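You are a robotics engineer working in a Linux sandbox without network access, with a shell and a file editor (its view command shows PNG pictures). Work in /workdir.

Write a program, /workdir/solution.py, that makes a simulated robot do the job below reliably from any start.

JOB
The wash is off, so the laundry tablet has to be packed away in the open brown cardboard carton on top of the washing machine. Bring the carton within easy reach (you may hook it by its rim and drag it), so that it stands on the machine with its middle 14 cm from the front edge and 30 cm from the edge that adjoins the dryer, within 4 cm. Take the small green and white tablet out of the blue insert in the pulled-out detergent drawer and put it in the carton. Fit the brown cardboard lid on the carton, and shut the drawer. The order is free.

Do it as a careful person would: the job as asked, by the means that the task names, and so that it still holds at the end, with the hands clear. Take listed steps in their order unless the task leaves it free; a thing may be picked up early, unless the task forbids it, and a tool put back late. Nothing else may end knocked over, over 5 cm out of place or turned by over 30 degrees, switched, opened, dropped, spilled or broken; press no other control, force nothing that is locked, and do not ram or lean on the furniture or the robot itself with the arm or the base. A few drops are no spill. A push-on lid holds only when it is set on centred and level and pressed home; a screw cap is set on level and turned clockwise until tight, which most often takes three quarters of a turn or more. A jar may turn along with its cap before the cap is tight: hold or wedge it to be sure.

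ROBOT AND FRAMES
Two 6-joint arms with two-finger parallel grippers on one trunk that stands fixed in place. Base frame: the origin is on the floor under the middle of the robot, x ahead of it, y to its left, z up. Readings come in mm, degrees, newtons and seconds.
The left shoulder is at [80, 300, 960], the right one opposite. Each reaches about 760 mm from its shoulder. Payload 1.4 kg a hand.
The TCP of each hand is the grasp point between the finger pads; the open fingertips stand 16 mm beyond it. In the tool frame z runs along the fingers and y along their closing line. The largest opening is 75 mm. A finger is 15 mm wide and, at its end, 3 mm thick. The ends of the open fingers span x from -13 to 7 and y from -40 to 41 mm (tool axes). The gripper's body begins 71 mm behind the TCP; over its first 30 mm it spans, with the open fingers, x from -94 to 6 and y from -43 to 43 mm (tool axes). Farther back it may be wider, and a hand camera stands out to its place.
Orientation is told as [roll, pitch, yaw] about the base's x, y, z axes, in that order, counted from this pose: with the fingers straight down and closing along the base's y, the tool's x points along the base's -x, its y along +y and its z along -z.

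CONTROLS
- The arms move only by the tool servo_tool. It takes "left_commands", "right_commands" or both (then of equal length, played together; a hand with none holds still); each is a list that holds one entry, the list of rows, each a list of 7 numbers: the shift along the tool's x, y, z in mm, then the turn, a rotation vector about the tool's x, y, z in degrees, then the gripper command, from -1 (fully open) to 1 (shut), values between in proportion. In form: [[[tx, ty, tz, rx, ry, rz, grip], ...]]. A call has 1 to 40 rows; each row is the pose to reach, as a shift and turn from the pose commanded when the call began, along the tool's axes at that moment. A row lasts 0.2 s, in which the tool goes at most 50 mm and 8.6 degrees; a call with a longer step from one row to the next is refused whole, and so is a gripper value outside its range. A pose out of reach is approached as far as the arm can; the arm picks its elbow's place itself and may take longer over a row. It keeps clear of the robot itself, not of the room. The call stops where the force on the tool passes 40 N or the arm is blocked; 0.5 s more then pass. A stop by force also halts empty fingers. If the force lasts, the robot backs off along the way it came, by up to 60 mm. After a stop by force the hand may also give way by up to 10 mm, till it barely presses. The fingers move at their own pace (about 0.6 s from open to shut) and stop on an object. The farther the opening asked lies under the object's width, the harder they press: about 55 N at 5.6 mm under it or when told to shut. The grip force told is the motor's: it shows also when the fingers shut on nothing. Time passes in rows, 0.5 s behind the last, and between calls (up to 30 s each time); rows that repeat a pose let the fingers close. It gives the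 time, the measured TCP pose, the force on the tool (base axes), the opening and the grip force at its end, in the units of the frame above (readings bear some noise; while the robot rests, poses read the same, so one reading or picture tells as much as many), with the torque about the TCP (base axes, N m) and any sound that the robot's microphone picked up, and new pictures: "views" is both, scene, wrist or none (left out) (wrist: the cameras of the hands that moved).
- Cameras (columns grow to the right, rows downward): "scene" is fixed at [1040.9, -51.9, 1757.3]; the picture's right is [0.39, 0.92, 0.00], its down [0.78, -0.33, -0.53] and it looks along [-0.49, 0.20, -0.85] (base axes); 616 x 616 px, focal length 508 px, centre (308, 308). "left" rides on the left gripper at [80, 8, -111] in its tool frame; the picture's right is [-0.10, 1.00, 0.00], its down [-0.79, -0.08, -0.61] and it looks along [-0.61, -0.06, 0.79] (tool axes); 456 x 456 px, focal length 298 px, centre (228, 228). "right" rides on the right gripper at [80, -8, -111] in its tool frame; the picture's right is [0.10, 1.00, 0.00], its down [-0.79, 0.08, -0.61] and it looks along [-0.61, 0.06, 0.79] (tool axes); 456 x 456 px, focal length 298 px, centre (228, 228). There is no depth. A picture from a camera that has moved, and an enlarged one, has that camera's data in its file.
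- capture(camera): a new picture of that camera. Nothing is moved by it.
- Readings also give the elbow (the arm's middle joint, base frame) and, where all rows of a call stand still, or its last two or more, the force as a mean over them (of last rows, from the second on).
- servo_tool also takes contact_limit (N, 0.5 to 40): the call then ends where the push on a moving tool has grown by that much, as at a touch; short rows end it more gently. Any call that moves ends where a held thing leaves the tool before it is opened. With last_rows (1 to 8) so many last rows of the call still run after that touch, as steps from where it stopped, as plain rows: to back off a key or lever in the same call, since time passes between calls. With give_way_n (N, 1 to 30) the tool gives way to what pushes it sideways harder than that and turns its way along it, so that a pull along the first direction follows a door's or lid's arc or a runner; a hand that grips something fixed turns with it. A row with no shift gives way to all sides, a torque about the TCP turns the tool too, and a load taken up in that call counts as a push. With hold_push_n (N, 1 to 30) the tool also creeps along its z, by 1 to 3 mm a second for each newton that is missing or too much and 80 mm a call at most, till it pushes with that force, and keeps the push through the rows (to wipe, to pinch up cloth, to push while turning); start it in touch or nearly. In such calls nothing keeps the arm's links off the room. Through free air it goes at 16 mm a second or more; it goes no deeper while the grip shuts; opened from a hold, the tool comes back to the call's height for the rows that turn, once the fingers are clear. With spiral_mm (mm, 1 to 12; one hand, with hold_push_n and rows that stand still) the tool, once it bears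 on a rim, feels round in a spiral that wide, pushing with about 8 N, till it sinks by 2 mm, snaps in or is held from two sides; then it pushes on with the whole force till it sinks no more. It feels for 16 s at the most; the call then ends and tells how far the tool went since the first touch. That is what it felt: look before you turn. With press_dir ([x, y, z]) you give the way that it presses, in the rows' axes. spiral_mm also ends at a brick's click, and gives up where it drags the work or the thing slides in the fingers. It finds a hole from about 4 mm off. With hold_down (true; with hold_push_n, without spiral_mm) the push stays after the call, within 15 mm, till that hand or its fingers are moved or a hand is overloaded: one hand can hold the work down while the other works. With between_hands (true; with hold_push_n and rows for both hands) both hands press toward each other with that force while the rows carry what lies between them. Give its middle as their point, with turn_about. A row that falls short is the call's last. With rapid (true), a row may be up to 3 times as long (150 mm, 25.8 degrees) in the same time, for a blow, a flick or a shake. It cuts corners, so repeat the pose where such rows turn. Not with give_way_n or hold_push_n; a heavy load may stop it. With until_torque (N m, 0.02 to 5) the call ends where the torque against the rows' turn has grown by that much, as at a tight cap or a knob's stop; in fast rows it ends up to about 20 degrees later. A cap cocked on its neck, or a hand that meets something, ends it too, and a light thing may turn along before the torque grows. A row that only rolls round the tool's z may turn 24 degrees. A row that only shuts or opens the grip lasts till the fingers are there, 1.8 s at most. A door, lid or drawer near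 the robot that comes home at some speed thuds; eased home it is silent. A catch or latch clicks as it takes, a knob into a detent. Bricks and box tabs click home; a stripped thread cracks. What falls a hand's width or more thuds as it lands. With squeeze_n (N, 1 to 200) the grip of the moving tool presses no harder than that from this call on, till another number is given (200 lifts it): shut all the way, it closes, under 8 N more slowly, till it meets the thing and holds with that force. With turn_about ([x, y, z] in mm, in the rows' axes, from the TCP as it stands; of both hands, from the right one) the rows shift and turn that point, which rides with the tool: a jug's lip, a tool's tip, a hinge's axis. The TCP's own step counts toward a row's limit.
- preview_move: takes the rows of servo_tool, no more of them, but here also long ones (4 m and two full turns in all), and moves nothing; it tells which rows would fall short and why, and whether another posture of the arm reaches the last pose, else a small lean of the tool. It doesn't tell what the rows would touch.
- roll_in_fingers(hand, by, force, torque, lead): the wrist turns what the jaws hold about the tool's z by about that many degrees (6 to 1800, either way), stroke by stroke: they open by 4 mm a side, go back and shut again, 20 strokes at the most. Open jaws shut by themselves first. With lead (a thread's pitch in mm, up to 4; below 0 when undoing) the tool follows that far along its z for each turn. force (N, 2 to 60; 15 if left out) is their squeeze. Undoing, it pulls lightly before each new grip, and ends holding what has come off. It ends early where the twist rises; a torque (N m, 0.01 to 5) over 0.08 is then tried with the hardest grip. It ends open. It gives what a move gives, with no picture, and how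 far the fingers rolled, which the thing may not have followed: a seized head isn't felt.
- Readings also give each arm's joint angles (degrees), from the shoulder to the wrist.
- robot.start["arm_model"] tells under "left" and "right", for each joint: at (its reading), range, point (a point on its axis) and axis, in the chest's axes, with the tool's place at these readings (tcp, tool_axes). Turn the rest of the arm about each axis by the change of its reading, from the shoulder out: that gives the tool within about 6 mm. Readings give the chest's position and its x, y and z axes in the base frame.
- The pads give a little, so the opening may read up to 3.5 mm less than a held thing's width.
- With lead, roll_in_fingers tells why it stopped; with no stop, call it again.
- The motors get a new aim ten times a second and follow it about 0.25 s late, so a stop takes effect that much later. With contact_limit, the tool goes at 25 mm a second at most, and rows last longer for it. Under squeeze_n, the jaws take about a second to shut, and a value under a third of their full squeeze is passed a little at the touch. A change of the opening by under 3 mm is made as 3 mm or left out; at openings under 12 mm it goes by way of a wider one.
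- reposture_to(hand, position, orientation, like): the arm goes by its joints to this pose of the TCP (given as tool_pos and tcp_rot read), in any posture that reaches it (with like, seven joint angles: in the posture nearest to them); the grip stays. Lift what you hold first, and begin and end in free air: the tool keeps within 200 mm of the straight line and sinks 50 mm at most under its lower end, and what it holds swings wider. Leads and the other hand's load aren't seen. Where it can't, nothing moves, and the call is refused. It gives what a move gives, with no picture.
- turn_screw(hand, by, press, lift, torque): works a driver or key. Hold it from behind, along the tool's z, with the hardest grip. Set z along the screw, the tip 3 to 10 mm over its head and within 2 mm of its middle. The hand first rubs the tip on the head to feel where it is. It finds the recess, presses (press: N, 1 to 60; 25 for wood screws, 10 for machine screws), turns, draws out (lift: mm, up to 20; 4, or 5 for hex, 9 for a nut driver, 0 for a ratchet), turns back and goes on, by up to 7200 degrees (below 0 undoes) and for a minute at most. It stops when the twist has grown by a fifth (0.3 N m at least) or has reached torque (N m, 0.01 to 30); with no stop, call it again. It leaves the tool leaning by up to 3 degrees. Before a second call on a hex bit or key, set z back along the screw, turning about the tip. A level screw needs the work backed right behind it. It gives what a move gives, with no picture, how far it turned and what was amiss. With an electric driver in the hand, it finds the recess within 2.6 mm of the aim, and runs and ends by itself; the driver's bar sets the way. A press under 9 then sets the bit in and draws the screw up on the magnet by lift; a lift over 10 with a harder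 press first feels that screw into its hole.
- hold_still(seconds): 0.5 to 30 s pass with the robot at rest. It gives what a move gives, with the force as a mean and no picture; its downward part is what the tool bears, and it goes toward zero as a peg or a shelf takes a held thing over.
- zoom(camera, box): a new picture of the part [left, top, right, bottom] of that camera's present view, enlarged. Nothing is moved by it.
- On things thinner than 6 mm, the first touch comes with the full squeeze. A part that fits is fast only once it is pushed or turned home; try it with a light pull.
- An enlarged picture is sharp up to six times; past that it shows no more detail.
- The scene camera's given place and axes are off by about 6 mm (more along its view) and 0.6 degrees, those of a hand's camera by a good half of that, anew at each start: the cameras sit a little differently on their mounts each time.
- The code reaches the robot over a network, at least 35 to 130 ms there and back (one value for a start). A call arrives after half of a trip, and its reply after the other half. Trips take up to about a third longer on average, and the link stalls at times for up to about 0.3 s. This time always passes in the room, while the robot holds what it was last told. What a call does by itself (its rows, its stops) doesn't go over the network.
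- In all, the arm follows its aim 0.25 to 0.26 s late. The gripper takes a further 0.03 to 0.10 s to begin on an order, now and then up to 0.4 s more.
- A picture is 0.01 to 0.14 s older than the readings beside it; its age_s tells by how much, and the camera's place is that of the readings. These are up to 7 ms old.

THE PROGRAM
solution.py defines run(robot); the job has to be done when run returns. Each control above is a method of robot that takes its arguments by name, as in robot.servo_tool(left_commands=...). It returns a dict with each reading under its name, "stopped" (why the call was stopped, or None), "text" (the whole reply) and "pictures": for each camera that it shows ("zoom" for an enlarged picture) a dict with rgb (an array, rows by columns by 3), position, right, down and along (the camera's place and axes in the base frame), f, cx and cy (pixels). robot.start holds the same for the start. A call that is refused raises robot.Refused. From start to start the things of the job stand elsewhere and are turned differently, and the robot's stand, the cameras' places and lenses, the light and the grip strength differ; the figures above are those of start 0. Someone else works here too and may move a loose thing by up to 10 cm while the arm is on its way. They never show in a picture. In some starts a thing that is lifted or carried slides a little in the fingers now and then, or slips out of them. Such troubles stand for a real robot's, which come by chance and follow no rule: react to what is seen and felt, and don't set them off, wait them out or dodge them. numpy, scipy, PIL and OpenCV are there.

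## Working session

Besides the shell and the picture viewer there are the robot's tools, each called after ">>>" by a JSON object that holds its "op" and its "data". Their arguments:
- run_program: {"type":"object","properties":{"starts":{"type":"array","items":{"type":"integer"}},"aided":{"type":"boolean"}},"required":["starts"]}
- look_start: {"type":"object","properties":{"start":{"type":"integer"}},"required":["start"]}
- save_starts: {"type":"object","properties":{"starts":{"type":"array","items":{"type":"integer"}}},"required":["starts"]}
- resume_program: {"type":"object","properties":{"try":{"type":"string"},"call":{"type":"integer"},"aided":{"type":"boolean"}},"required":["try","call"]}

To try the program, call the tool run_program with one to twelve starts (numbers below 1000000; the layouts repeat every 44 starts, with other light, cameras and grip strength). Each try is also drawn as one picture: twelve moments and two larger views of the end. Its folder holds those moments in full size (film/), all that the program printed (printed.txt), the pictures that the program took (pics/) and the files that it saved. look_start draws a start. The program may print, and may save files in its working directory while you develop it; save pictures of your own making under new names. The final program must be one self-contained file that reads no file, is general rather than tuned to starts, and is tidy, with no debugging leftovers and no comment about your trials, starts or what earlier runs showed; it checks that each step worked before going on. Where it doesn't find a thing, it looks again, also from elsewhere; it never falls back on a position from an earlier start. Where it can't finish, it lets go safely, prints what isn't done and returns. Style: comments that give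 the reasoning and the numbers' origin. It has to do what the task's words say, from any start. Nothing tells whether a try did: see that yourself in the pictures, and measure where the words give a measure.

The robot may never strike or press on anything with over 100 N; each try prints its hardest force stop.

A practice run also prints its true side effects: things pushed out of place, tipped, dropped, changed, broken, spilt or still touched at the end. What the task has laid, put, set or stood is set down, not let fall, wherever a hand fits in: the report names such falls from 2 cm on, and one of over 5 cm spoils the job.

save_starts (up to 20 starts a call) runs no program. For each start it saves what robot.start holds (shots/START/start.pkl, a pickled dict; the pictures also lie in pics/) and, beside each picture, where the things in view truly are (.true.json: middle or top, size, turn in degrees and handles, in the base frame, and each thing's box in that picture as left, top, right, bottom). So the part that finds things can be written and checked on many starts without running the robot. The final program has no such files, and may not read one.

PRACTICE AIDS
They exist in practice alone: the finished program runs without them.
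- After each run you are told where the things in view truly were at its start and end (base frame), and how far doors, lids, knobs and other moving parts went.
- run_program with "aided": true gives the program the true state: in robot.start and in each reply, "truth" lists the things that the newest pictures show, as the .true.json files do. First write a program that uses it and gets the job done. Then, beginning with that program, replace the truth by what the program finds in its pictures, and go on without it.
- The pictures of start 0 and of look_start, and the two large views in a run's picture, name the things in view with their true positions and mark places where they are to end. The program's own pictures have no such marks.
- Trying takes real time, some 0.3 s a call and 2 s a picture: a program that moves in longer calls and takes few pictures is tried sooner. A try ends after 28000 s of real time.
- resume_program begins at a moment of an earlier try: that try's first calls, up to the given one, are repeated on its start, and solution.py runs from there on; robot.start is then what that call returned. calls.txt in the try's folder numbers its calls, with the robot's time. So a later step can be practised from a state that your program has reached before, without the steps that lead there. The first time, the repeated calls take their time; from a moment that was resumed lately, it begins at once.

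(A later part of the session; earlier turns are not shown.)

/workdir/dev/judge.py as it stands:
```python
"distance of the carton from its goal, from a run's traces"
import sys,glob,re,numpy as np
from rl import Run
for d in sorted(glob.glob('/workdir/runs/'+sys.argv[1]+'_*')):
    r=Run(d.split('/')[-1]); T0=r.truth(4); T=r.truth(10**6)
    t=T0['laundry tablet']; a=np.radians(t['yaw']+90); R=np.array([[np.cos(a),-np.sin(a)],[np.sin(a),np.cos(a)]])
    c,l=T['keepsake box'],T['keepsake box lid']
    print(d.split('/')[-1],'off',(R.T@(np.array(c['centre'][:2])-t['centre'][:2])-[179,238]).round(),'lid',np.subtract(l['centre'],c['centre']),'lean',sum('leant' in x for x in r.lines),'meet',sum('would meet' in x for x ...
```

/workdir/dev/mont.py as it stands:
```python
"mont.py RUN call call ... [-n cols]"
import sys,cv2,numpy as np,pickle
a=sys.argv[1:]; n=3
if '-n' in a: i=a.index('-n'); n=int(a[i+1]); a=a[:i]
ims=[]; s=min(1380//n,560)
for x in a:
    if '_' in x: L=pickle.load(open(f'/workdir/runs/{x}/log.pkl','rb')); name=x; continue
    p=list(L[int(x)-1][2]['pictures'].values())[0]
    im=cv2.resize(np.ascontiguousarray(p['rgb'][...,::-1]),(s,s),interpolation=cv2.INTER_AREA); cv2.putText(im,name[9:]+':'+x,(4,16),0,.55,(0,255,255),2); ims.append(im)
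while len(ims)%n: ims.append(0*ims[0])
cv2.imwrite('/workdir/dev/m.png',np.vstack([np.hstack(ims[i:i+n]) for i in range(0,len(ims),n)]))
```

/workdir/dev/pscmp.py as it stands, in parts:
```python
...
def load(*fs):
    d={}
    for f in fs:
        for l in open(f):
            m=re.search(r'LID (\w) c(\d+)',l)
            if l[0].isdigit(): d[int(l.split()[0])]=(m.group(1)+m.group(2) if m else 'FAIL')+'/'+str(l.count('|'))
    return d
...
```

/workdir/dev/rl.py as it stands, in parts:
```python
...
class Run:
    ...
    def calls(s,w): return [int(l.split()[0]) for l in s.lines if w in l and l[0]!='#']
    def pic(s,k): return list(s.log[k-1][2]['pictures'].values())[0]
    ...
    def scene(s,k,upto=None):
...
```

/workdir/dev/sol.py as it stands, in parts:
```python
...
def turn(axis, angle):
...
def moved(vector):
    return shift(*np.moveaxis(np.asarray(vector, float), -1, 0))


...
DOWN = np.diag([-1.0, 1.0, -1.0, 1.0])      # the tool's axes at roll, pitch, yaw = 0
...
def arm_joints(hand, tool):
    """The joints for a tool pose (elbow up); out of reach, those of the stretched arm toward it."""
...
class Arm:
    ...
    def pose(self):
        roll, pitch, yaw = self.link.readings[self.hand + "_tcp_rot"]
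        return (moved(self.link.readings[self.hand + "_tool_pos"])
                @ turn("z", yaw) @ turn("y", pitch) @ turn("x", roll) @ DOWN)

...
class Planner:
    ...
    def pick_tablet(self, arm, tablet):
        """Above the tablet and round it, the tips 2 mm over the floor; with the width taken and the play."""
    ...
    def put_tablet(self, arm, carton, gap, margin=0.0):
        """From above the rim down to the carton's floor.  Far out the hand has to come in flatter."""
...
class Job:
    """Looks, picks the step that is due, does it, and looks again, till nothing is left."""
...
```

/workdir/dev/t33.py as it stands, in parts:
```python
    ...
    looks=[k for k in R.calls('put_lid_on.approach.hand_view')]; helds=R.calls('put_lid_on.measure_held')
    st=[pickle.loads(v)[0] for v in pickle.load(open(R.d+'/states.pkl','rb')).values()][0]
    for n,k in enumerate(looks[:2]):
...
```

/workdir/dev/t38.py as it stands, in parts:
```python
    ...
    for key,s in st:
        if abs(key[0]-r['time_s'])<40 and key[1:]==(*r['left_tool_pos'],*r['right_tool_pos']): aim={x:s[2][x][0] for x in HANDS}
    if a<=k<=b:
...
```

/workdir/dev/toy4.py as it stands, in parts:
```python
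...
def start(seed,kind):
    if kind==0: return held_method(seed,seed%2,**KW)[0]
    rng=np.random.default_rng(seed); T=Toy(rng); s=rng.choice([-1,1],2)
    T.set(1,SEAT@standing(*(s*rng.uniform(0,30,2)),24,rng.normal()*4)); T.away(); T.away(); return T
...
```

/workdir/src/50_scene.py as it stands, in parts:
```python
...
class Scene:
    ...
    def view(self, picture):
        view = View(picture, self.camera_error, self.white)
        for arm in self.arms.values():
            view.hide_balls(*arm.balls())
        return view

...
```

>>> {"op": "run_program", "data": {"starts": [205,218,219,220,221,222,223,224,225,226,241,247], "aided": true}}

```text
start 205: the program ran to its end; ended at 281 s after 205 calls; force stops 0; side effects: none; picture: runs/041_start205/film.png
truly, at the start (base frame, mm): keepsake box middle [316.0, 824.0, 898.0], turned -67.0 degrees; washing machine top top [375.0, 672.0, 850.0], turned -45.0 degrees; laundry tablet middle [468.0, 315.0, 754.0], turned -45.0 degrees; keepsake box lid middle [183.0, 644.0, 862.0], turned 148.0 degrees; washing machine detergent drawer middle [486.0, 297.0, 763.0], slid to 170.0 (shut 0.0, open 170.0); detergent insert middle [468.0, 315.0, 766.0], turned 45.0 degrees; washing machine programme dial middle [540.0, 496.0, 779.0], turned to 0.0 degrees (shut 0.0, open 300.0); washing machine start key middle [672.0, 640.0, 775.0], slid to -0.0 (shut 0.0, open 2.0); washing machine door middle [549.0, 494.0, 510.0], turned to 0.0 degrees (shut 0.0, open 125.0)
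truly, at the end (base frame, mm): keepsake box middle [433.0, 621.0, 898.0], turned 19.0 degrees; keepsake box lid middle [434.0, 623.0, 936.0], turned -161.0 degrees; washing machine detergent drawer middle [366.0, 418.0, 763.0], slid to -0.0 (shut 0.0, open 170.0)
truly, parts that move: washing machine detergent drawer slides from 0 (shut) to 170 (open) mm: 170 at the start, -0 to 170 on the way, -0 at the end; washing machine programme dial turns from 0 (shut) to 300 (open) degrees: 0 at the start, 0 to 0 on the way, 0 at the end; washing machine start key slides from 0 (shut) to 2 (open) mm: -0 at the start, -0 to -0 on the way, -0 at the end; washing machine door turns from 0 (shut) to 125 (open) degrees: 0 at the start, 0 to 0 on the way, 0 at the end; washing machine power key slides from 0 (shut) to 2 (open) mm: -0 at the start, -0 to -0 on the way, -0 at the end
pack12 shut39 slide75 drag94 drag115 put140 nudge173 press190 end205 <Done.>

start 218: the program ran to its end; ended at 362 s after 259 calls; force stops 0; side effects: none; picture: runs/041_start218/film.png
truly, at the start (base frame, mm): keepsake box middle [781.0, 365.0, 898.0], turned 129.0 degrees; washing machine top top [640.0, 310.0, 850.0], turned -90.0 degrees; laundry tablet middle [454.0, -8.0, 754.0], turned -90.0 degrees; keepsake box lid middle [467.0, 371.0, 862.0], turned -38.0 degrees; washing machine detergent drawer middle [454.0, -33.0, 763.0], slid to 170.0 (shut 0.0, open 170.0); detergent insert middle [454.0, -8.0, 766.0], turned 0.0 degrees; washing machine programme dial middle [632.0, 69.0, 779.0], turned to 0.0 degrees (shut 0.0, open 300.0)
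truly, at the end (base frame, mm): keepsake box middle [630.0, 232.0, 898.0], turned 131.0 degrees; washing machine top top [640.0, 310.0, 850.0], turned -90.0 degrees; keepsake box lid middle [630.0, 233.0, 936.0], turned -49.0 degrees; washing machine detergent drawer middle [454.0, 137.0, 763.0], slid to -0.0 (shut 0.0, open 170.0)
truly, parts that move: washing machine detergent drawer slides from 0 (shut) to 170 (open) mm: 170 at the start, -0 to 170 on the way, -0 at the end; washing machine programme dial turns from 0 (shut) to 300 (open) degrees: 0 at the start, 0 to 0 on the way, 0 at the end; washing machine start key slides from 0 (shut) to 2 (open) mm: -0 at the start, -0 to -0 on the way, -0 at the end; washing machine power key slides from 0 (shut) to 2 (open) mm: -0 at the start, -0 to -0 on the way, -0 at the end; washing machine door turns from 0 (shut) to 125 (open) degrees: 0 at the start, 0 to 0 on the way, 0 at the end
drag12 pack35 <the carton has been moved too far to put the tablet in> drag59 pack79 shut110 slide146 drag165 put188 nudge227 press245 end259 <Done.>

start 219: the program ran to its end; ended at 271 s after 186 calls; force stops 0; side effects: none; picture: runs/041_start219/film.png
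truly, at the start (base frame, mm): keepsake box middle [735.0, 449.0, 898.0], turned 51.0 degrees; washing machine top top [640.0, 310.0, 850.0], turned -90.0 degrees; laundry tablet middle [454.0, -8.0, 754.0], turned -90.0 degrees; keepsake box lid middle [442.0, 432.0, 862.0], turned -22.0 degrees; washing machine detergent drawer middle [454.0, -33.0, 763.0], slid to 170.0 (shut 0.0, open 170.0); detergent insert middle [454.0, -8.0, 766.0], turned 0.0 degrees; washing machine programme dial middle [632.0, 69.0, 779.0], turned to 0.0 degrees (shut 0.0, open 300.0)
truly, at the end (base frame, mm): keepsake box middle [626.0, 243.0, 898.0], turned 108.0 degrees; keepsake box lid middle [627.0, 245.0, 936.0], turned -72.0 degrees; washing machine detergent drawer middle [454.0, 137.0, 763.0], slid to 0.0 (shut 0.0, open 170.0)
truly, parts that move: washing machine detergent drawer slides from 0 (shut) to 170 (open) mm: 170 at the start, -0 to 170 on the way, 0 at the end; washing machine programme dial turns from 0 (shut) to 300 (open) degrees: 0 at the start, 0 to 0 on the way, 0 at the end; washing machine start key slides from 0 (shut) to 2 (open) mm: -0 at the start, -0 to -0 on the way, -0 at the end; washing machine power key slides from 0 (shut) to 2 (open) mm: -0 at the start, -0 to -0 on the way, -0 at the end; washing machine door turns from 0 (shut) to 125 (open) degrees: 0 at the start, 0 to 0 on the way, 0 at the end
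drag12 pack32 shut59 slide85 drag104 put121 nudge157 press173 end186 <Done.>

start 220: the program ran to its end; ended at 276 s after 201 calls; force stops 0; side effects: none; picture: runs/041_start220/film.png
truly, at the start (base frame, mm): keepsake box middle [744.0, 394.0, 898.0], turned -14.0 degrees; washing machine top top [590.0, 260.0, 850.0], turned -90.0 degrees; laundry tablet middle [404.0, -58.0, 754.0], turned -90.0 degrees; keepsake box lid middle [388.0, 355.0, 862.0], turned -89.0 degrees; washing machine detergent drawer middle [404.0, -83.0, 763.0], slid to 170.0 (shut 0.0, open 170.0); detergent insert middle [404.0, -58.0, 766.0], turned 0.0 degrees; washing machine programme dial middle [582.0, 19.0, 779.0], turned to 0.0 degrees (shut 0.0, open 300.0); laundry soap bar middle [810.0, 206.0, 864.0], turned -90.0 degrees; washing machine start key middle [777.0, 27.0, 775.0], slid to -0.0 (shut 0.0, open 2.0)
truly, at the end (base frame, mm): keepsake box middle [587.0, 189.0, 898.0], turned -89.0 degrees; keepsake box lid middle [588.0, 190.0, 936.0], turned -89.0 degrees; washing machine detergent drawer middle [404.0, 87.0, 763.0], slid to 0.0 (shut 0.0, open 170.0)
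truly, parts that move: washing machine detergent drawer slides from 0 (shut) to 170 (open) mm: 170 at the start, 0 to 170 on the way, 0 at the end; washing machine programme dial turns from 0 (shut) to 300 (open) degrees: 0 at the start, 0 to 0 on the way, 0 at the end; washing machine start key slides from 0 (shut) to 2 (open) mm: -0 at the start, -0 to -0 on the way, -0 at the end; washing machine door turns from 0 (shut) to 125 (open) degrees: 0 at the start, 0 to 0 on the way, 0 at the end
drag12 pack36 shut62 drag84 slide105 put130 nudge170 press186 end201 <Done.>

start 221: the program ran to its end; ended at 285 s after 214 calls; force stops 0; side effects: none; picture: runs/041_start221/film.png
truly, at the start (base frame, mm): keepsake box middle [743.0, 327.0, 898.0], turned 96.0 degrees; laundry tablet middle [454.0, -8.0, 754.0], turned -90.0 degrees; keepsake box lid middle [467.0, 380.0, 862.0], turned -34.0 degrees; washing machine detergent drawer middle [454.0, -33.0, 763.0], slid to 170.0 (shut 0.0, open 170.0); detergent insert middle [454.0, -8.0, 766.0], turned 0.0 degrees
truly, at the end (base frame, mm): keepsake box middle [638.0, 216.0, 898.0], turned 115.0 degrees; washing machine top top [640.0, 310.0, 850.0], turned -90.0 degrees; keepsake box lid middle [639.0, 215.0, 936.0], turned -65.0 degrees; washing machine detergent drawer middle [454.0, 137.0, 763.0], slid to 0.0 (shut 0.0, open 170.0)
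truly, parts that move: washing machine detergent drawer slides from 0 (shut) to 170 (open) mm: 170 at the start, -0 to 170 on the way, 0 at the end; washing machine start key slides from 0 (shut) to 2 (open) mm: -0 at the start, -0 to -0 on the way, -0 at the end; washing machine power key slides from 0 (shut) to 2 (open) mm: -0 at the start, -0 to -0 on the way, -0 at the end; washing machine door turns from 0 (shut) to 125 (open) degrees: 0 at the start, 0 to 0 on the way, 0 at the end; washing machine programme dial turns from 0 (shut) to 300 (open) degrees: 0 at the start, 0 to 0 on the way, 0 at the end
drag12 pack35 shut61 slide96 drag116 put139 nudge183 press201 end214 <Done.>

start 222: the program ran to its end; ended at 296 s after 198 calls; force stops 0; side effects: none; picture: runs/041_start222/film.png
truly, at the start (base frame, mm): keepsake box middle [775.0, 249.0, 898.0], turned 143.0 degrees; washing machine top top [740.0, 210.0, 850.0], turned -90.0 degrees; laundry tablet middle [554.0, -108.0, 754.0], turned -90.0 degrees; keepsake box lid middle [519.0, 307.0, 862.0], turned 105.0 degrees; washing machine detergent drawer middle [554.0, -133.0, 763.0], slid to 170.0 (shut 0.0, open 170.0); detergent insert middle [554.0, -108.0, 766.0], turned 0.0 degrees; washing machine programme dial middle [732.0, -31.0, 779.0], turned to 0.0 degrees (shut 0.0, open 300.0)
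truly, at the end (base frame, mm): keepsake box middle [736.0, 121.0, 898.0], turned 113.0 degrees; washing machine top top [740.0, 210.0, 850.0], turned -90.0 degrees; keepsake box lid middle [737.0, 121.0, 936.0], turned 113.0 degrees; washing machine detergent drawer middle [554.0, 37.0, 763.0], slid to 0.0 (shut 0.0, open 170.0)
truly, parts that move: washing machine detergent drawer slides from 0 (shut) to 170 (open) mm: 170 at the start, 0 to 170 on the way, 0 at the end; washing machine programme dial turns from 0 (shut) to 300 (open) degrees: 0 at the start, 0 to 0 on the way, 0 at the end; washing machine drum turns from 0 (shut) to 360 (open) degrees: 0 at the start, 0 to 0 on the way, 0 at the end; washing machine door turns from 0 (shut) to 125 (open) degrees: 0 at the start, 0 to 0 on the way, 0 at the end; washing machine start key slides from 0 (shut) to 2 (open) mm: -0 at the start, -0 to -0 on the way, -0 at the end; washing machine power key slides from 0 (shut) to 2 (open) mm: -0 at the start, -0 to -0 on the way, -0 at the end
drag12 pack36 <the tablet isn't where it was> pack45 shut73 slide96 drag114 put133 nudge167 press183 end198 <Done.>

start 223: the program ran to its end; ended at 275 s after 188 calls; force stops 0; side effects: none; picture: runs/041_start223/film.png
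truly, at the start (base frame, mm): keepsake box middle [672.0, 358.0, 898.0], turned 8.0 degrees; washing machine top top [590.0, 260.0, 850.0], turned -90.0 degrees; laundry tablet middle [404.0, -58.0, 754.0], turned -90.0 degrees; keepsake box lid middle [392.0, 199.0, 862.0], turned 73.0 degrees; washing machine detergent drawer middle [404.0, -83.0, 763.0], slid to 170.0 (shut 0.0, open 170.0); detergent insert middle [404.0, -58.0, 766.0], turned 0.0 degrees; washing machine programme dial middle [582.0, 19.0, 779.0], turned to 0.0 degrees (shut 0.0, open 300.0)
truly, at the end (base frame, mm): keepsake box middle [578.0, 192.0, 898.0], turned 76.0 degrees; keepsake box lid middle [580.0, 193.0, 936.0], turned 76.0 degrees; washing machine detergent drawer middle [404.0, 87.0, 763.0], slid to -0.0 (shut 0.0, open 170.0)
truly, parts that move: washing machine detergent drawer slides from 0 (shut) to 170 (open) mm: 170 at the start, -0 to 170 on the way, -0 at the end; washing machine programme dial turns from 0 (shut) to 300 (open) degrees: 0 at the start, 0 to 0 on the way, 0 at the end; washing machine door turns from 0 (shut) to 125 (open) degrees: 0 at the start, 0 to 0 on the way, 0 at the end; washing machine start key slides from 0 (shut) to 2 (open) mm: -0 at the start, -0 to -0 on the way, -0 at the end; washing machine power key slides from 0 (shut) to 2 (open) mm: -0 at the start, -0 to -0 on the way, -0 at the end
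pack12 shut40 slide64 drag84 drag100 put119 nudge157 press175 end188 <Done.>

start 224: the program ran to its end; ended at 281 s after 196 calls; force stops 0; side effects: none; picture: runs/041_start224/film.png
truly, at the start (base frame, mm): keepsake box middle [715.0, 324.0, 898.0], turned -65.0 degrees; washing machine top top [690.0, 260.0, 850.0], turned -90.0 degrees; laundry tablet middle [504.0, -58.0, 754.0], turned -90.0 degrees; keepsake box lid middle [496.0, 405.0, 862.0], turned -97.0 degrees; washing machine detergent drawer middle [504.0, -83.0, 763.0], slid to 170.0 (shut 0.0, open 170.0); detergent insert middle [504.0, -58.0, 766.0], turned 0.0 degrees; washing machine programme dial middle [682.0, 19.0, 779.0], turned to 0.0 degrees (shut 0.0, open 300.0)
truly, at the end (base frame, mm): keepsake box middle [681.0, 186.0, 898.0], turned -94.0 degrees; keepsake box lid middle [682.0, 187.0, 936.0], turned -94.0 degrees; washing machine detergent drawer middle [504.0, 87.0, 763.0], slid to -0.0 (shut 0.0, open 170.0)
truly, parts that move: washing machine detergent drawer slides from 0 (shut) to 170 (open) mm: 170 at the start, -0 to 170 on the way, -0 at the end; washing machine programme dial turns from 0 (shut) to 300 (open) degrees: 0 at the start, 0 to 0 on the way, 0 at the end; washing machine start key slides from 0 (shut) to 2 (open) mm: -0 at the start, -0 to -0 on the way, -0 at the end; washing machine door turns from 0 (shut) to 125 (open) degrees: 0 at the start, 0 to 0 on the way, 0 at the end
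drag12 pack32 shut59 slide82 drag101 put126 nudge166 press183 end196 <Done.>

start 225: the program ran to its end; ended at 351 s after 248 calls; force stops 0; side effects: none; picture: runs/041_start225/film.png
truly, at the start (base frame, mm): keepsake box middle [740.0, -496.0, 898.0], turned -141.0 degrees; washing machine top top [686.0, -318.0, 850.0], turned 135.0 degrees; laundry tablet middle [593.0, 38.0, 754.0], turned 135.0 degrees; keepsake box lid middle [874.0, -246.0, 862.0], turned 175.0 degrees; washing machine detergent drawer middle [575.0, 56.0, 763.0], slid to 170.0 (shut 0.0, open 170.0); tumble dryer programme dial middle [170.0, -464.0, 779.0], turned to 0.0 degrees (shut 0.0, open 210.0); laundry soap bar middle [493.0, -436.0, 864.0], turned 135.0 degrees; detergent insert middle [593.0, 38.0, 766.0], turned -135.0 degrees; washing machine start key middle [389.0, -286.0, 775.0], slid to -0.0 (shut 0.0, open 2.0); tumble dryer cord middle [569.0, -769.0, 781.0]; tumble dryer door middle [74.0, -550.0, 510.0], turned to 0.0 degrees (shut 0.0, open 125.0); tumble dryer plug middle [583.0, -781.0, 1080.0], turned -135.0 degrees; washing machine cord middle [648.0, -703.0, 777.0]
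truly, at the end (base frame, mm): keepsake box middle [628.0, -276.0, 898.0], turned -171.0 degrees; keepsake box lid middle [627.0, -277.0, 936.0], turned -171.0 degrees; washing machine detergent drawer middle [695.0, -64.0, 763.0], slid to 0.0 (shut 0.0, open 170.0); laundry soap bar middle [493.0, -436.0, 864.0], turned 135.0 degrees
truly, parts that move: washing machine detergent drawer slides from 0 (shut) to 170 (open) mm: 170 at the start, -0 to 170 on the way, 0 at the end; tumble dryer programme dial turns from 0 (shut) to 210 (open) degrees: 0 at the start, 0 to 0 on the way, 0 at the end; washing machine start key slides from 0 (shut) to 2 (open) mm: -0 at the start, -0 to -0 on the way, -0 at the end; tumble dryer door turns from 0 (shut) to 125 (open) degrees: 0 at the start, 0 to 0 on the way, 0 at the end; washing machine programme dial turns from 0 (shut) to 300 (open) degrees: 0 at the start, 0 to 0 on the way, 0 at the end; washing machine door turns from 0 (shut) to 125 (open) degrees: 0 at the start, 0 to 0 on the way, 0 at the end
slide12 <the finger has slipped on the lid> slide28 drag46 pack67 <the tablet isn't where it was> <no way is found to bring tablet and carton together> <no way is found to bring tablet and carton together> <no way is found to bring tablet and carton together> <no way is found to bring tablet and carton together> pack92 shut121 drag141 put165 <the fingers missed> put184 nudge219 press234 end248 <Done.>

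start 226: the program ran to its end; ended at 294 s after 204 calls; force stops 0; side effects: none; picture: runs/041_start226/film.png
truly, at the start (base frame, mm): keepsake box middle [732.0, 395.0, 898.0], turned -19.0 degrees; washing machine top top [590.0, 260.0, 850.0], turned -90.0 degrees; laundry tablet middle [404.0, -58.0, 754.0], turned -90.0 degrees; keepsake box lid middle [411.0, 251.0, 862.0], turned 13.0 degrees; washing machine detergent drawer middle [404.0, -83.0, 763.0], slid to 170.0 (shut 0.0, open 170.0); detergent insert middle [404.0, -58.0, 766.0], turned 0.0 degrees; washing machine programme dial middle [582.0, 19.0, 779.0], turned to 0.0 degrees (shut 0.0, open 300.0)
truly, at the end (base frame, mm): keepsake box middle [585.0, 179.0, 898.0], turned -80.0 degrees; keepsake box lid middle [586.0, 178.0, 936.0], turned -80.0 degrees; washing machine detergent drawer middle [404.0, 87.0, 763.0], slid to 0.0 (shut 0.0, open 170.0)
truly, parts that move: washing machine detergent drawer slides from 0 (shut) to 170 (open) mm: 170 at the start, 0 to 170 on the way, 0 at the end; washing machine programme dial turns from 0 (shut) to 300 (open) degrees: 0 at the start, 0 to 0 on the way, 0 at the end; washing machine start key slides from 0 (shut) to 2 (open) mm: -0 at the start, -0 to -0 on the way, -0 at the end; washing machine power key slides from 0 (shut) to 2 (open) mm: -0 at the start, -0 to -0 on the way, -0 at the end; washing machine door turns from 0 (shut) to 125 (open) degrees: 0 at the start, 0 to 0 on the way, 0 at the end
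drag12 pack36 shut60 slide80 drag99 put122 nudge159 press174 slide187 end204 <Done.>

start 241: the program ran to its end; ended at 311 s after 227 calls; force stops 0; side effects: none; picture: runs/041_start241/film.png
truly, at the start (base frame, mm): keepsake box middle [389.0, 895.0, 898.0], turned 133.0 degrees; washing machine top top [375.0, 672.0, 850.0], turned -45.0 degrees; laundry tablet middle [468.0, 315.0, 754.0], turned -45.0 degrees; keepsake box lid middle [281.0, 613.0, 862.0], turned -15.0 degrees; washing machine detergent drawer middle [486.0, 297.0, 763.0], slid to 170.0 (shut 0.0, open 170.0); detergent insert middle [468.0, 315.0, 766.0], turned 45.0 degrees; washing machine programme dial middle [540.0, 496.0, 779.0], turned to 0.0 degrees (shut 0.0, open 300.0); washing machine door middle [549.0, 494.0, 510.0], turned to 0.0 degrees (shut 0.0, open 125.0); washing machine start key middle [672.0, 640.0, 775.0], slid to -0.0 (shut 0.0, open 2.0)
truly, at the end (base frame, mm): keepsake box middle [412.0, 619.0, 898.0], turned -170.0 degrees; keepsake box lid middle [413.0, 618.0, 936.0], turned 10.0 degrees; washing machine detergent drawer middle [366.0, 418.0, 763.0], slid to -0.0 (shut 0.0, open 170.0)
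truly, parts that move: washing machine detergent drawer slides from 0 (shut) to 170 (open) mm: 170 at the start, -0 to 170 on the way, -0 at the end; washing machine programme dial turns from 0 (shut) to 300 (open) degrees: 0 at the start, 0 to 0 on the way, 0 at the end; washing machine door turns from 0 (shut) to 125 (open) degrees: 0 at the start, 0 to 0 on the way, 0 at the end; washing machine start key slides from 0 (shut) to 2 (open) mm: -0 at the start, -0 to -0 on the way, -0 at the end; washing machine power key slides from 0 (shut) to 2 (open) mm: -0 at the start, -0 to -0 on the way, -0 at the end; tumble dryer programme dial turns from 0 (shut) to 210 (open) degrees: 0 at the start, 0 to 0 on the way, 0 at the end
drag12 pack32 shut60 slide95 <the lid has been moved> slide102 drag119 drag138 put157 <the carton and the lid aren't both to be seen> nudge200 press213 end227 <Done.>

start 247: the program ran to its end; ended at 267 s after 194 calls; force stops 0; side effects: none; picture: runs/041_start247/film.png
truly, at the start (base frame, mm): keepsake box middle [317.0, 736.0, 898.0], turned 117.0 degrees; washing machine top top [375.0, 672.0, 850.0], turned -45.0 degrees; laundry tablet middle [468.0, 315.0, 754.0], turned -45.0 degrees; keepsake box lid middle [214.0, 539.0, 862.0], turned -54.0 degrees; washing machine detergent drawer middle [486.0, 297.0, 763.0], slid to 170.0 (shut 0.0, open 170.0)
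truly, at the end (base frame, mm): keepsake box middle [434.0, 612.0, 898.0], turned 161.0 degrees; keepsake box lid middle [433.0, 611.0, 936.0], turned -19.0 degrees; washing machine detergent drawer middle [366.0, 418.0, 763.0], slid to -0.0 (shut 0.0, open 170.0)
truly, parts that move: washing machine detergent drawer slides from 0 (shut) to 170 (open) mm: 170 at the start, -0 to 170 on the way, -0 at the end; washing machine programme dial turns from 0 (shut) to 300 (open) degrees: 0 at the start, 0 to 0 on the way, 0 at the end; washing machine door turns from 0 (shut) to 125 (open) degrees: 0 at the start, 0 to 0 on the way, 0 at the end; washing machine start key slides from 0 (shut) to 2 (open) mm: -0 at the start, -0 to -0 on the way, -0 at the end; washing machine power key slides from 0 (shut) to 2 (open) mm: -0 at the start, -0 to -0 on the way, -0 at the end; tumble dryer programme dial turns from 0 (shut) to 210 (open) degrees: 0 at the start, 0 to 0 on the way, 0 at the end
pack12 shut38 slide77 drag95 put120 nudge147 press162 slide177 <the finger has slipped on the lid> end194 <Done.>
```

```bash
cd /workdir/dev; python3 judge.py 041; cat ../runs/041_start225/notes.txt; echo; sed -n 1,12p ../runs/041_start222/notes.txt; echo; tail -12 ../runs/041_start241/notes.txt; echo; tail -14 ../runs/041_start247/notes.txt; echo;  tail -14 ../runs/041_start226/notes.txt
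```

```text
041_start205 off [13.  3.] lid [ 1.  2. 38.] lean 0 meet 0 thud 0
041_start218 off [-3.  2.] lid [ 0.  1. 38.] lean 0 meet 0 thud 0
041_start219 off [-7. 13.] lid [ 1.  2. 38.] lean 0 meet 0 thud 1
041_start220 off [4. 9.] lid [ 1.  1. 38.] lean 0 meet 0 thud 1
041_start221 off [  5. -14.] lid [ 1. -1. 38.] lean 0 meet 0 thud 0
041_start222 off [ 3. -9.] lid [ 1.  0. 38.] lean 0 meet 0 thud 1
041_start223 off [-5. 12.] lid [ 2.  1. 38.] lean 0 meet 0 thud 1
041_start224 off [-2.  6.] lid [ 1.  1. 38.] lean 0 meet 0 thud 1
041_start225 off [18.  9.] lid [-1. -1. 38.] lean 0 meet 0 thud 1
041_start226 off [ 2. -1.] lid [ 1. -1. 38.] lean 3 meet 0 thud 1
041_start241 off [-4. 17.] lid [ 1. -1. 38.] lean 0 meet 0 thud 0
041_start247 off [ 7. -4.] lid [-1. -1. 38.] lean 0 meet 0 thud 0
[12] C(277,484,-6) L(1,400,-50) carton[-3.1, -6.2, 0.0, -0.3] lid[-2.1, -1.4, 0.5, 0.5] tablet[-2.8, -0.4, 0.0, -1.0] -> slide_lid right c30 dip31 to (-40,190,-50) 0s
fix lid 1.0 [4. 6. 2.]
Setback: the finger has slipped on the lid
[28] C(277,485,-6) L(-27,218,-67) carton[-3.0, -6.1, 0.0, -0.4] lid[-2.2, 0.2, 0.5, 0.4] tablet[-2.8, -0.4, 0.0, -1.0] -> slide_lid right c15 dip40 to (-20,170,-67) 0s
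fix lid 1.0 [5. 3. 2.]
[46] C(277,485,-6) L(-18,172,-71) carton[-3.1, -6.4, 0.0, -0.4] lid[-2.8, 0.4, 0.5, -0.1] tablet[-2.8, -0.4, 0.0, -1.0] -> drag_carton right c6 dip27 to (190,229,-6) 0s
fix carton 1.0 [3. 6. 1.]
[67] C(191,231,-6) L(-18,172,-71) carton[-3.9, -4.9, 0.0, -0.5] lid[-2.9, 0.4, 0.5, -0.1] tablet[-2.9, -0.4, 0.0, -1.0] -> pack_tablet right c22 dip52 0s
fix insert 0.82 [8. 5. 0.]
Setback: the tablet isn't where it was
Setback: no way is found to bring tablet and carton together
Setback: no way is found to bring tablet and carton together
Setback: no way is found to bring tablet and carton together
Setback: no way is found to bring tablet and carton together
[92] C(191,230,-6) L(-18,172,-71) carton[-3.8, -4.7, 0.0, -0.4] lid[-2.9, 0.4, 0.5, -0.2] tablet[-2.8, -0.4, 0.0, 1.0] -> pack_tablet right c20 dip46 0s
fix insert 0.82 [8. 5. 0.]
tablet off None False
fix carton 0.98 [3. 2. 1.]
[121] C(191,230,-6) L(-18,172,-71) carton[-4.1, -4.0, 0.0, -0.5] lid[-2.9, 0.4, 0.5, -0.2] -> shut_drawer left c3 dip10 0s
fix drawer 0.89 [-8. -2.  9.]
drawer -5.0 [-15.5  10.4   8.1]
[141] C(191,230,-6) L(-18,172,-71) carton[-4.2, -4.0, 0.0, -0.4] lid[-2.9, 0.2, 0.5, -0.2] -> drag_carton right c2 dip51 to (190,229,-36) 3s
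fix carton 0.96 [4. 1. 1.]
[165] C(191,231,-37) L(-18,172,-71) carton[-3.4, -3.2, 0.0, -0.1] lid[-2.9, 0.3, 0.5, -0.2] -> put_lid_on left c16 dip12 3s
fix lid 1.0 [ 3. -7. 11.]
Setback: the fingers missed
[184] C(191,231,-37) L(-17,168,-71) carton[-3.4, -3.1, 0.0, -0.1] lid[-2.7, -0.6, 0.5, 0.2] -> put_lid_on left c12 dip12 2s
fix lid 1.0 [-0. -8. 10.]
dbg finger [ 4.  -2.1  0. ] 0.87 [ 0.6 -1.9  5.4  4.2 -2.6 -0.6]
held change [  4.8  -6.3 -14.8   4.5   3.2  -1.2]
dbg rise -3.6
[219] C(200,245,-36) L(225,230,-35) carton[-3.3, -1.9, 0.0, 0.2] lid[-3.9, -3.4, -3.1, 0.7] -> nudge_lid right c1 dip12 0s
fix lid 1.0 [-3.  3. -2.]
stroke 37 [-19.  -1.  46.]
[234] C(197,247,-36) L(198,246,-36) carton[-2.7, -1.6, 0.0, -0.1] lid[-3.0, -1.0, -0.9, 0.2] -> press_lid right c5 dip52 0s
fix lid 1.0 [ 3. -1. -4.]
[248] C(197,247,-36) L(198,246,-36) carton[-2.6, -1.5, 0.0, -0.0] lid[-2.6, -0.9, -0.6, 0.1] -> None  0s
Done.

[12] C(220,357,-38) L(-37,415,-75) carton[-0.3, 1.3, 0.0, -0.5] lid[-1.5, 1.1, 0.5, 0.4] tablet[-0.8, -0.5, 0.0, 0.0] -> drag_carton left c9 dip27 to (-27,177,-68) 0s
fix carton 0.7 [ 2. -3.  3.]
[36] C(-25,178,-67) L(-37,415,-75) carton[1.1, 0.2, 0.0, 0.7] lid[-1.1, 1.0, 0.5, 0.4] tablet[-0.8, -0.4, -0.0, -2.0] -> pack_tablet right c10 dip58 0s
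fix insert 0.59 [-2.  9. -1.]
Setback: the tablet isn't where it was
[45] C(-25,178,-67) L(-37,415,-75) carton[1.2, 0.2, 0.0, 0.7] lid[-1.1, 1.0, 0.5, 0.4] tablet[-0.7, -0.5, 0.0, 0.0] -> pack_tablet right c10 dip64 0s
fix insert 0.63 [-3.  3. -2.]
tablet off [ 0.8 -3.  -0. ] True
fix carton 1.0 [-1. -2. -4.]
[73] C(-25,178,-67) L(-37,415,-75) carton[0.9, 0.2, 0.0, 0.7] lid[-0.8, 1.0, 0.5, 0.4] -> shut_drawer right c7 dip30 0s
fix drawer 0.9 [-0. -1.  2.]
drawer -0.7 [-12.1 -15.6   5. ]

fix lid 0.81 [-3. 23.  8.]
dbg finger [ 2.5 24.   0. ] 0.98 [-3.   1.3  7.3 -6.5  5.1  1.7]
dbg finger [-2.3  0.3  0. ] 0.96 [-2.3  0.   5.3 -4.   4.4  1.6]
held change [ 6.8 -1.5 -1.6  0.6  1.4 -0.4]
dbg rise -4.8
Setback: the carton and the lid aren't both to be seen
[200] C(173,253,-35) L(160,225,-35) carton[-1.0, 2.8, 0.0, 0.4] lid[5.1, 2.7, 2.1, 0.1] -> nudge_lid left c3 dip22 0s
fix lid 0.61 [ 0.  2. -0.]
[213] C(174,254,-35) L(176,252,-35) carton[-0.5, 2.2, 0.0, 0.6] lid[1.0, 2.8, -0.7, 0.4] -> press_lid left c1 dip65 0s
fix lid 1.0 [1. 4. 0.]
[227] C(174,254,-34) L(174,253,-35) carton[-0.5, 2.2, 0.0, 0.7] lid[-0.8, 2.4, -0.7, 0.3] -> None  0s
Done.

fix lid 0.92 [ 4.  0. -4.]
dbg finger [-2.2  1.3  0. ] 0.93 [-3.3  2.4 -6.  -0.8  1.7  0.1]
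held change [-2.3  7.7 -1.8 -1.2  1.3 -0.1]
dbg rise -3.6
[147] C(228,225,-62) L(204,206,-62) carton[-2.4, 3.0, 0.0, 0.1] lid[0.9, 1.0, -0.4, 0.1] -> nudge_lid left c1 dip12 0s
fix lid 0.87 [-0. -8. -7.]
stroke 38 [-4. 19. 46.]
[162] C(236,228,-63) L(237,228,-63) carton[-2.2, 3.2, 0.0, 0.4] lid[-2.5, 3.5, -3.5, 0.5] -> press_lid left c3 dip52 0s
fix lid 0.94 [ 5. -7. -0.]
[177] C(236,228,-63) L(237,228,-63) carton[-2.4, 3.3, 0.0, 0.4] lid[-2.5, 3.3, -3.4, 0.5] -> slide_lid left c17 dip40 to (179,238,-63) 0s
fix lid 0.99 [-3. -4. -1.]
Setback: the finger has slipped on the lid
[194] C(186,234,-64) L(184,235,-63) carton[-1.6, 2.7, 0.0, 0.5] lid[-2.5, 2.8, -2.7, 0.8] -> None  0s
Done.

[122] C(174,238,-79) L(11,141,13) carton[-0.5, 1.8, 0.0, 0.2] lid[-2.1, 1.4, 0.5, -0.4] -> put_lid_on right c29 dip12 2s
fix lid 0.99 [ 4.  2. -2.]
dbg finger [-1.1  0.5  0. ] 0.88 [-6.9  4.5 -7.7 -1.   0.4  0.1]
held change [-2.3 -8.5 -4.9  0.4  3.1  1.3]
dbg rise -7.4
[159] C(167,264,-81) L(138,256,-79) carton[-0.3, 1.3, 0.0, 0.3] lid[3.9, -1.4, 0.0, -0.4] -> nudge_lid right c0 dip4 0s
fix lid 1.0 [ 0. -1. -1.]
stroke 38 [-4. 16. 48.]
[174] C(173,265,-81) L(177,262,-82) carton[0.0, 1.0, 0.0, -0.4] lid[3.4, -1.0, -0.0, -0.6] -> press_lid left c3 dip65 0s
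fix lid 1.0 [-3.  4. -8.]
[187] C(173,265,-81) L(177,262,-82) carton[0.1, 0.9, 0.0, -0.4] lid[3.5, -1.0, 0.1, -0.6] -> slide_lid left c3 dip65 to (179,238,-81) 0s
fix lid 1.0 [-4.  1. -7.]
[204] C(180,237,-80) L(184,233,-80) carton[0.7, 0.8, 0.0, 0.0] lid[4.0, -1.8, 0.2, -0.2] -> None  0s
Done.
```

```bash
cd /workdir/dev; sed -n '/^68 /,/^93 /p' ../runs/041_start225/trace.txt | cut -c1-200; sed -n '/^166 /,/^184 /p' ../runs/041_start225/trace.txt | cut -c1-230; cat rl.py
```

```text
68 pack_tablet.approach_tablet.grip.play r x1 t94.1 [269.2, -378.0, 1234.1] [0.0, -59.9, -20.2] F[-1.2, 0.8, -1.3] gap 54.5 0.0  
69 pack_tablet.approach_tablet.travel.play r x28 t100.4 [576.2, 21.7, 830.8] [-0.2, -38.9, 43.8] F[-0.2, 1.0, 0.9] gap 54.5 0.0  
70 pack_tablet.approach_tablet.settle.glide.play r x1 t101.2 [572.5, 20.2, 819.2] [0.2, -38.1, 43.9] F[-0.5, -0.2, 0.7] gap 54.5 0.1  
71 pack_tablet.approach_tablet.hand_view 
# fix insert 0.82 [8. 5. 0.]
# Setback: the tablet isn't where it was
72 stand_back.travel.play r x28 t108.0 [270.9, -376.4, 1234.8] [-0.1, -60.3, -19.8] F[0.9, 0.9, 4.0] gap 54.5 0.1  
73 survey.wide_view 
74 survey.<genexpr>.find_apart.measure.close_view 
75 survey.<genexpr>.find_apart.measure.close_view 
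76 find_tablet.close_view 
# Setback: no way is found to bring tablet and carton together
77 survey.wide_view 
78 survey.<genexpr>.find_apart.measure.close_view 
79 survey.<genexpr>.find_apart.measure.close_view 
80 find_tablet.close_view 
# Setback: no way is found to bring tablet and carton together
81 survey.wide_view 
82 survey.<genexpr>.find_apart.measure.close_view 
83 survey.<genexpr>.find_apart.measure.close_view 
84 find_tablet.close_view 
# Setback: no way is found to bring tablet and carton together
85 survey.wide_view 
86 survey.<genexpr>.find_apart.measure.close_view 
87 survey.<genexpr>.find_apart.measure.close_view 
88 find_tablet.close_view 
# Setback: no way is found to bring tablet and carton together
89 survey.wide_view 
90 survey.<genexpr>.find_apart.measure.close_view 
91 survey.<genexpr>.find_apart.measure.close_view 
92 find_tablet.close_view 
# [92] C(191,230,-6) L(-18,172,-71) carton[-3.8, -4.7, 0.0, -0.4] lid[-2.9, 0.4, 0.5, -0.2] tablet[-2.8, -0.4, 0.0, 1.0] -> pack_tablet right c20 dip46 0s
93 pack_tablet.approach_tablet.grip.play r x1 t115.3 [271.0, -376.2, 1234.7] [-0.2, -60.2, -19.8] F[0.9, 0.4, 2.2] gap 54.5 0.0  
166 put_lid_on.approach.grip.play l x1 t227.6 [331.8, 396.9, 1170.6] [-0.3, -44.8, 20.1] F[-0.3, -0.6, -2.9] gap 61.6 0.0  
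167 put_lid_on.approach.travel.play l x21 t232.5 [620.8, 39.0, 934.1] [-78.6, -0.9, 49.0] F[0.4, 0.1, 1.7] gap 61.6 0.1  
168 put_lid_on.approach.stands_still.measure.close_view 
169 put_lid_on.approach.settle.glide.play l x1 t233.5 [618.3, 39.3, 926.1] [-78.0, 0.0, 49.0] F[0.4, 0.4, 1.6] gap 61.6 0.1  
170 put_lid_on.approach.hand_view 
# fix lid 1.0 [ 3. -7. 11.]
171 put_lid_on.reach.glide.play l x2 t234.8 [618.5, 31.5, 930.2] [-77.5, 0.5, 48.4] F[-3.4, 2.1, 0.5] gap 61.6 0.1  
172 put_lid_on.reach.settle.glide.play l x1 t235.7 [621.9, 31.1, 935.9] [-78.1, 0.2, 48.5] F[-3.7, 2.4, -0.6] gap 61.6 0.1  
173 put_lid_on.take.reach.glide.play l x7 t237.7 [625.0, 28.7, 888.8] [-77.7, 0.2, 48.9] F[-4.9, 1.8, 2.5] gap 61.6 0.0  
174 put_lid_on.take.reach.settle.glide.play l x1 t238.6 [625.0, 29.1, 885.1] [-77.8, 0.2, 48.9] F[-4.7, 1.2, 3.1] gap 61.6 0.0  
175 put_lid_on.take.reach.glide.play l x6 t240.4 [659.3, -2.4, 883.3] [-78.9, -0.7, 48.7] F[-6.9, 2.8, 2.8] gap 61.6 0.0  
176 put_lid_on.take.reach.settle.glide.play l x1 t241.2 [659.5, -2.6, 877.3] [-78.3, -0.3, 48.7] F[-6.1, 2.8, 2.6] gap 61.6 0.0  
177 put_lid_on.take.grip.play l x1 t244.3 [658.9, -1.5, 875.6] [-78.0, 0.7, 48.3] F[-5.4, 3.5, 2.4] gap 32.5 17.8   lid ([726.0, -72.0, 864.0], 153.0, 1)
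178 put_lid_on.take.grip.play l x1 t245.3 [659.4, -2.3, 875.6] [-78.0, 0.6, 48.7] F[-3.7, 1.4, 1.6] gap 62.5 0.1   lid ([726.0, -72.0, 862.0], 153.0, 0)
179 put_lid_on.take.glide.play l x5 t246.9 [626.3, 25.4, 873.3] [-76.8, 0.7, 49.1] F[4.0, -1.9, -2.2] gap 62.5 0.0   lid ([724.0, -70.0, 862.0], 154.0, 0)
# Setback: the fingers missed
180 stand_back.travel.play l x22 t252.0 [330.3, 398.4, 1168.2] [-0.4, -44.8, 20.1] F[0.0, -1.2, -2.0] gap 62.5 0.0  
181 survey.wide_view 
182 survey.<genexpr>.find_apart.measure.close_view 
183 survey.<genexpr>.find_apart.measure.close_view 
184 find_tablet.close_view 
"helpers to replay run logs"
import sys,pickle,glob,re
sys.path.insert(0,'/workdir/dev')
from sol import *
import viz
np.set_printoptions(linewidth=200,suppress=True,precision=2)
class Run:
    def __init__(s,name):
        s.d='/workdir/runs/'+name; s.log=pickle.load(open(s.d+'/log.pkl','rb')); s.lines=open(s.d+'/trace.txt').read().split('\n')
    def calls(s,w): return [int(l.split()[0]) for l in s.lines if w in l and l[0]!='#']
    def pic(s,k): return list(s.log[k-1][2]['pictures'].values())[0]
    def truth(s,k):
        T={}
        for n,_,r in s.log[:k]:
            for t in r.get('truth') or []: T[t['name']]=t
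        return T
    def scene(s,k,upto=None):
        "a scene whose robot replays the log from call k on; the machine is located as in the run"
        run=s
        class R:
            class Refused(Exception): pass
            n=k-1
            def capture(r,camera): r.n+=1; return run.log[r.n-1][2]
            def zoom(r,camera,box): r.n+=1; return run.log[r.n-1][2]
        def readings(k): return next(r for n,_,r in s.log[:k][::-1] if 'left_tool_pos' in r and n=='servo_tool')
        r=R(); r.start=dict(readings(k)); r.start['pictures']=viz.load(0)[0]['pictures']
        l=Link(r); sc=Scene(l,{h:Arm(l,h) for h in HANDS})
        c=s.calls('locate.wide')[-1]; r.n=c-1; l.readings=readings(c); sc.locate()
        r.n=k-1; l.readings=readings(k)
        return sc
```

```bash
cd /workdir/dev; cat > st.py <<'EOF'
"a Job rebuilt from a run's state at a step boundary"
from rl import *
def job_at(name,call):
    R=Run(name); rd=next(r for n,_,r in R.log[:call][::-1] if 'left_tool_pos' in r)
    class Rob:
        class Refused(Exception): pass
    r=Rob(); r.start=dict(rd); r.start['pictures']=viz.load(0)[0]['pictures']
    job=Job(r); key=(round(rd['time_s'],1),*rd['left_tool_pos'],*rd['right_tool_pos'])
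    S=pickle.load(open(R.d+'/states.pkl','rb')); k=min(S,key=lambda k:np.abs(np.subtract(k,key)).sum())
    a,b,c=pickle.loads(S[k]); job.scene.__dict__.update(a); job.__dict__.update(b)
    for h in c: job.arms[h].aim,job.arms[h].gap=c[h]
    w=[x for x in R.calls('wide_view') if x<=call][-1]; job.scene.overview=job.scene.view(R.pic(w))
    return job,R
def tool(r,h):
    a,b,c=r[h+'_tcp_rot']; return moved(r[h+'_tool_pos'])@turn('z',c)@turn('y',b)@turn('x',a)@DOWN
EOF
cat > t42.py <<'EOF'
from st import *
j,R=job_at('041_start225',76); sc=j.scene
for sh in (0,1):
  if sh: j.arms['right'].shunned=arm_joints('right',tool(R.log[69][2],'right'))[None]
  for dy in (-2,-1,0,1,2):
    t=sc.tablet@turn('z',dy)
    print(sh,dy,[(a.hand,round(float(p.cost),1),w,pl,round(float(j.planner.put_tablet(a,sc.carton,w+16).cost),1)) for a in j.arms.values() for p,w,pl in [j.planner.pick_tablet(a,t)]])
EOF
OMP_NUM_THREADS=1 python3 t42.py; python3 mont.py 041_start225 71 96 -n 2; sed -n '/def sight_tablet/,/def check_drawer/p' ../src/50_scene.py
```

```text
0 -2 [('left', 9.9, np.float64(28.000000000000004), 20, inf), ('right', 21.7, np.float64(40.0), 15, 7.8)]
0 -1 [('left', 9.5, np.float64(28.000000000000004), 20, inf), ('right', 20.6, np.float64(40.00000000000001), 15, 7.8)]
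0 0 [('left', 9.1, np.float64(27.999999999999996), 20, inf), ('right', 20.0, np.float64(39.99999999999999), 15, 7.8)]
0 1 [('left', 8.7, np.float64(28.00000000000001), 20, inf), ('right', 19.8, np.float64(40.00000000000001), 15, 7.8)]
0 2 [('left', 8.9, np.float64(28.00000000000002), 20, inf), ('right', 20.5, np.float64(40.000000000000014), 15, 7.8)]
1 -2 [('left', 9.9, np.float64(28.000000000000004), 20, inf), ('right', 41.7, np.float64(40.0), 15, 7.8)]
1 -1 [('left', 9.5, np.float64(28.000000000000004), 20, inf), ('right', 20.6, np.float64(40.00000000000001), 15, 7.8)]
1 0 [('left', 9.1, np.float64(27.999999999999996), 20, inf), ('right', 20.0, np.float64(39.99999999999999), 15, 7.8)]
1 1 [('left', 8.7, np.float64(28.00000000000001), 20, inf), ('right', 19.8, np.float64(40.00000000000001), 15, 7.8)]
1 2 [('left', 8.9, np.float64(28.00000000000002), 20, inf), ('right', 20.5, np.float64(40.000000000000014), 15, 7.8)]
    def sight_tablet(self, view, least=0.25):
        """The tablet's pose, on whatever it lies on, if a patch matches it that well."""
        green, blue = (cv2.GaussianBlur(image / (view.bright + 0.15), (0, 0), 1.5) for image in (view.green, view.blue))
        surfaces = ((TOP + LID[2], self.on_lid), (TOP, self.on_top), (INSERT_FLOOR, self.in_drawer))
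        fits = [fit_tablet(view, patch, floor) for patch in blobs(green > 0.17) for floor, holds in surfaces
                if holds(view.on_level(patch.mean(0), floor + TABLET[2]) - [0, 0, TABLET[2]])]
        if not (self.packed or any(match > least for _, match in fits)):
            # Fallen back upside down, it shows as white in the blue, where no rim or panel is in the way.
            inside = view.outline(self.insert @ shift(z=INSERT[2] / 2), (INSERT - 16) * [1, 1, 0]) & (view.cover > 1e5)
            for pose, size in (self.drawer_blocks(self.drawer_out)[0], self.body):
                inside &= ~view.outline(pose, size + 8)
            fits = [fit_tablet(view, patch, INSERT_FLOOR) for patch in blobs(inside & (blue < 0.12))]
            fits = [(pose @ turn("x", 180), match) for pose, match in fits if match > 0.25]
        pose, match = max(fits, key=lambda fit: fit[1], default=(None, 0))
        return pose if match > least else None

    def find_tablet(self):
        """Looks all over the machine, then closely; a tablet out of sight stays where it was seen."""
        seen = self.sight_tablet(self.overview)
        if seen is not None or not self.packed:
            view = self.close_view((self.insert if seen is None else seen)[:3, 3], 100)
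            closer = self.sight_tablet(view)
            seen = seen if closer is None else closer
            panel = self.drawer_blocks(self.drawer_out)[0]
            insert, support, _ = fit_box(view, self.insert, INSERT, INSERT_SPREAD, [panel], look=BLUE_EDGE)
            if support >= SURE - 0.15:      # its round corners bear nothing out
                self.insert = standing(*insert[:2, 3], self.insert[2, 3], yaw_of(insert))
        self.note_tablet(seen)

    def check_drawer(self):
```

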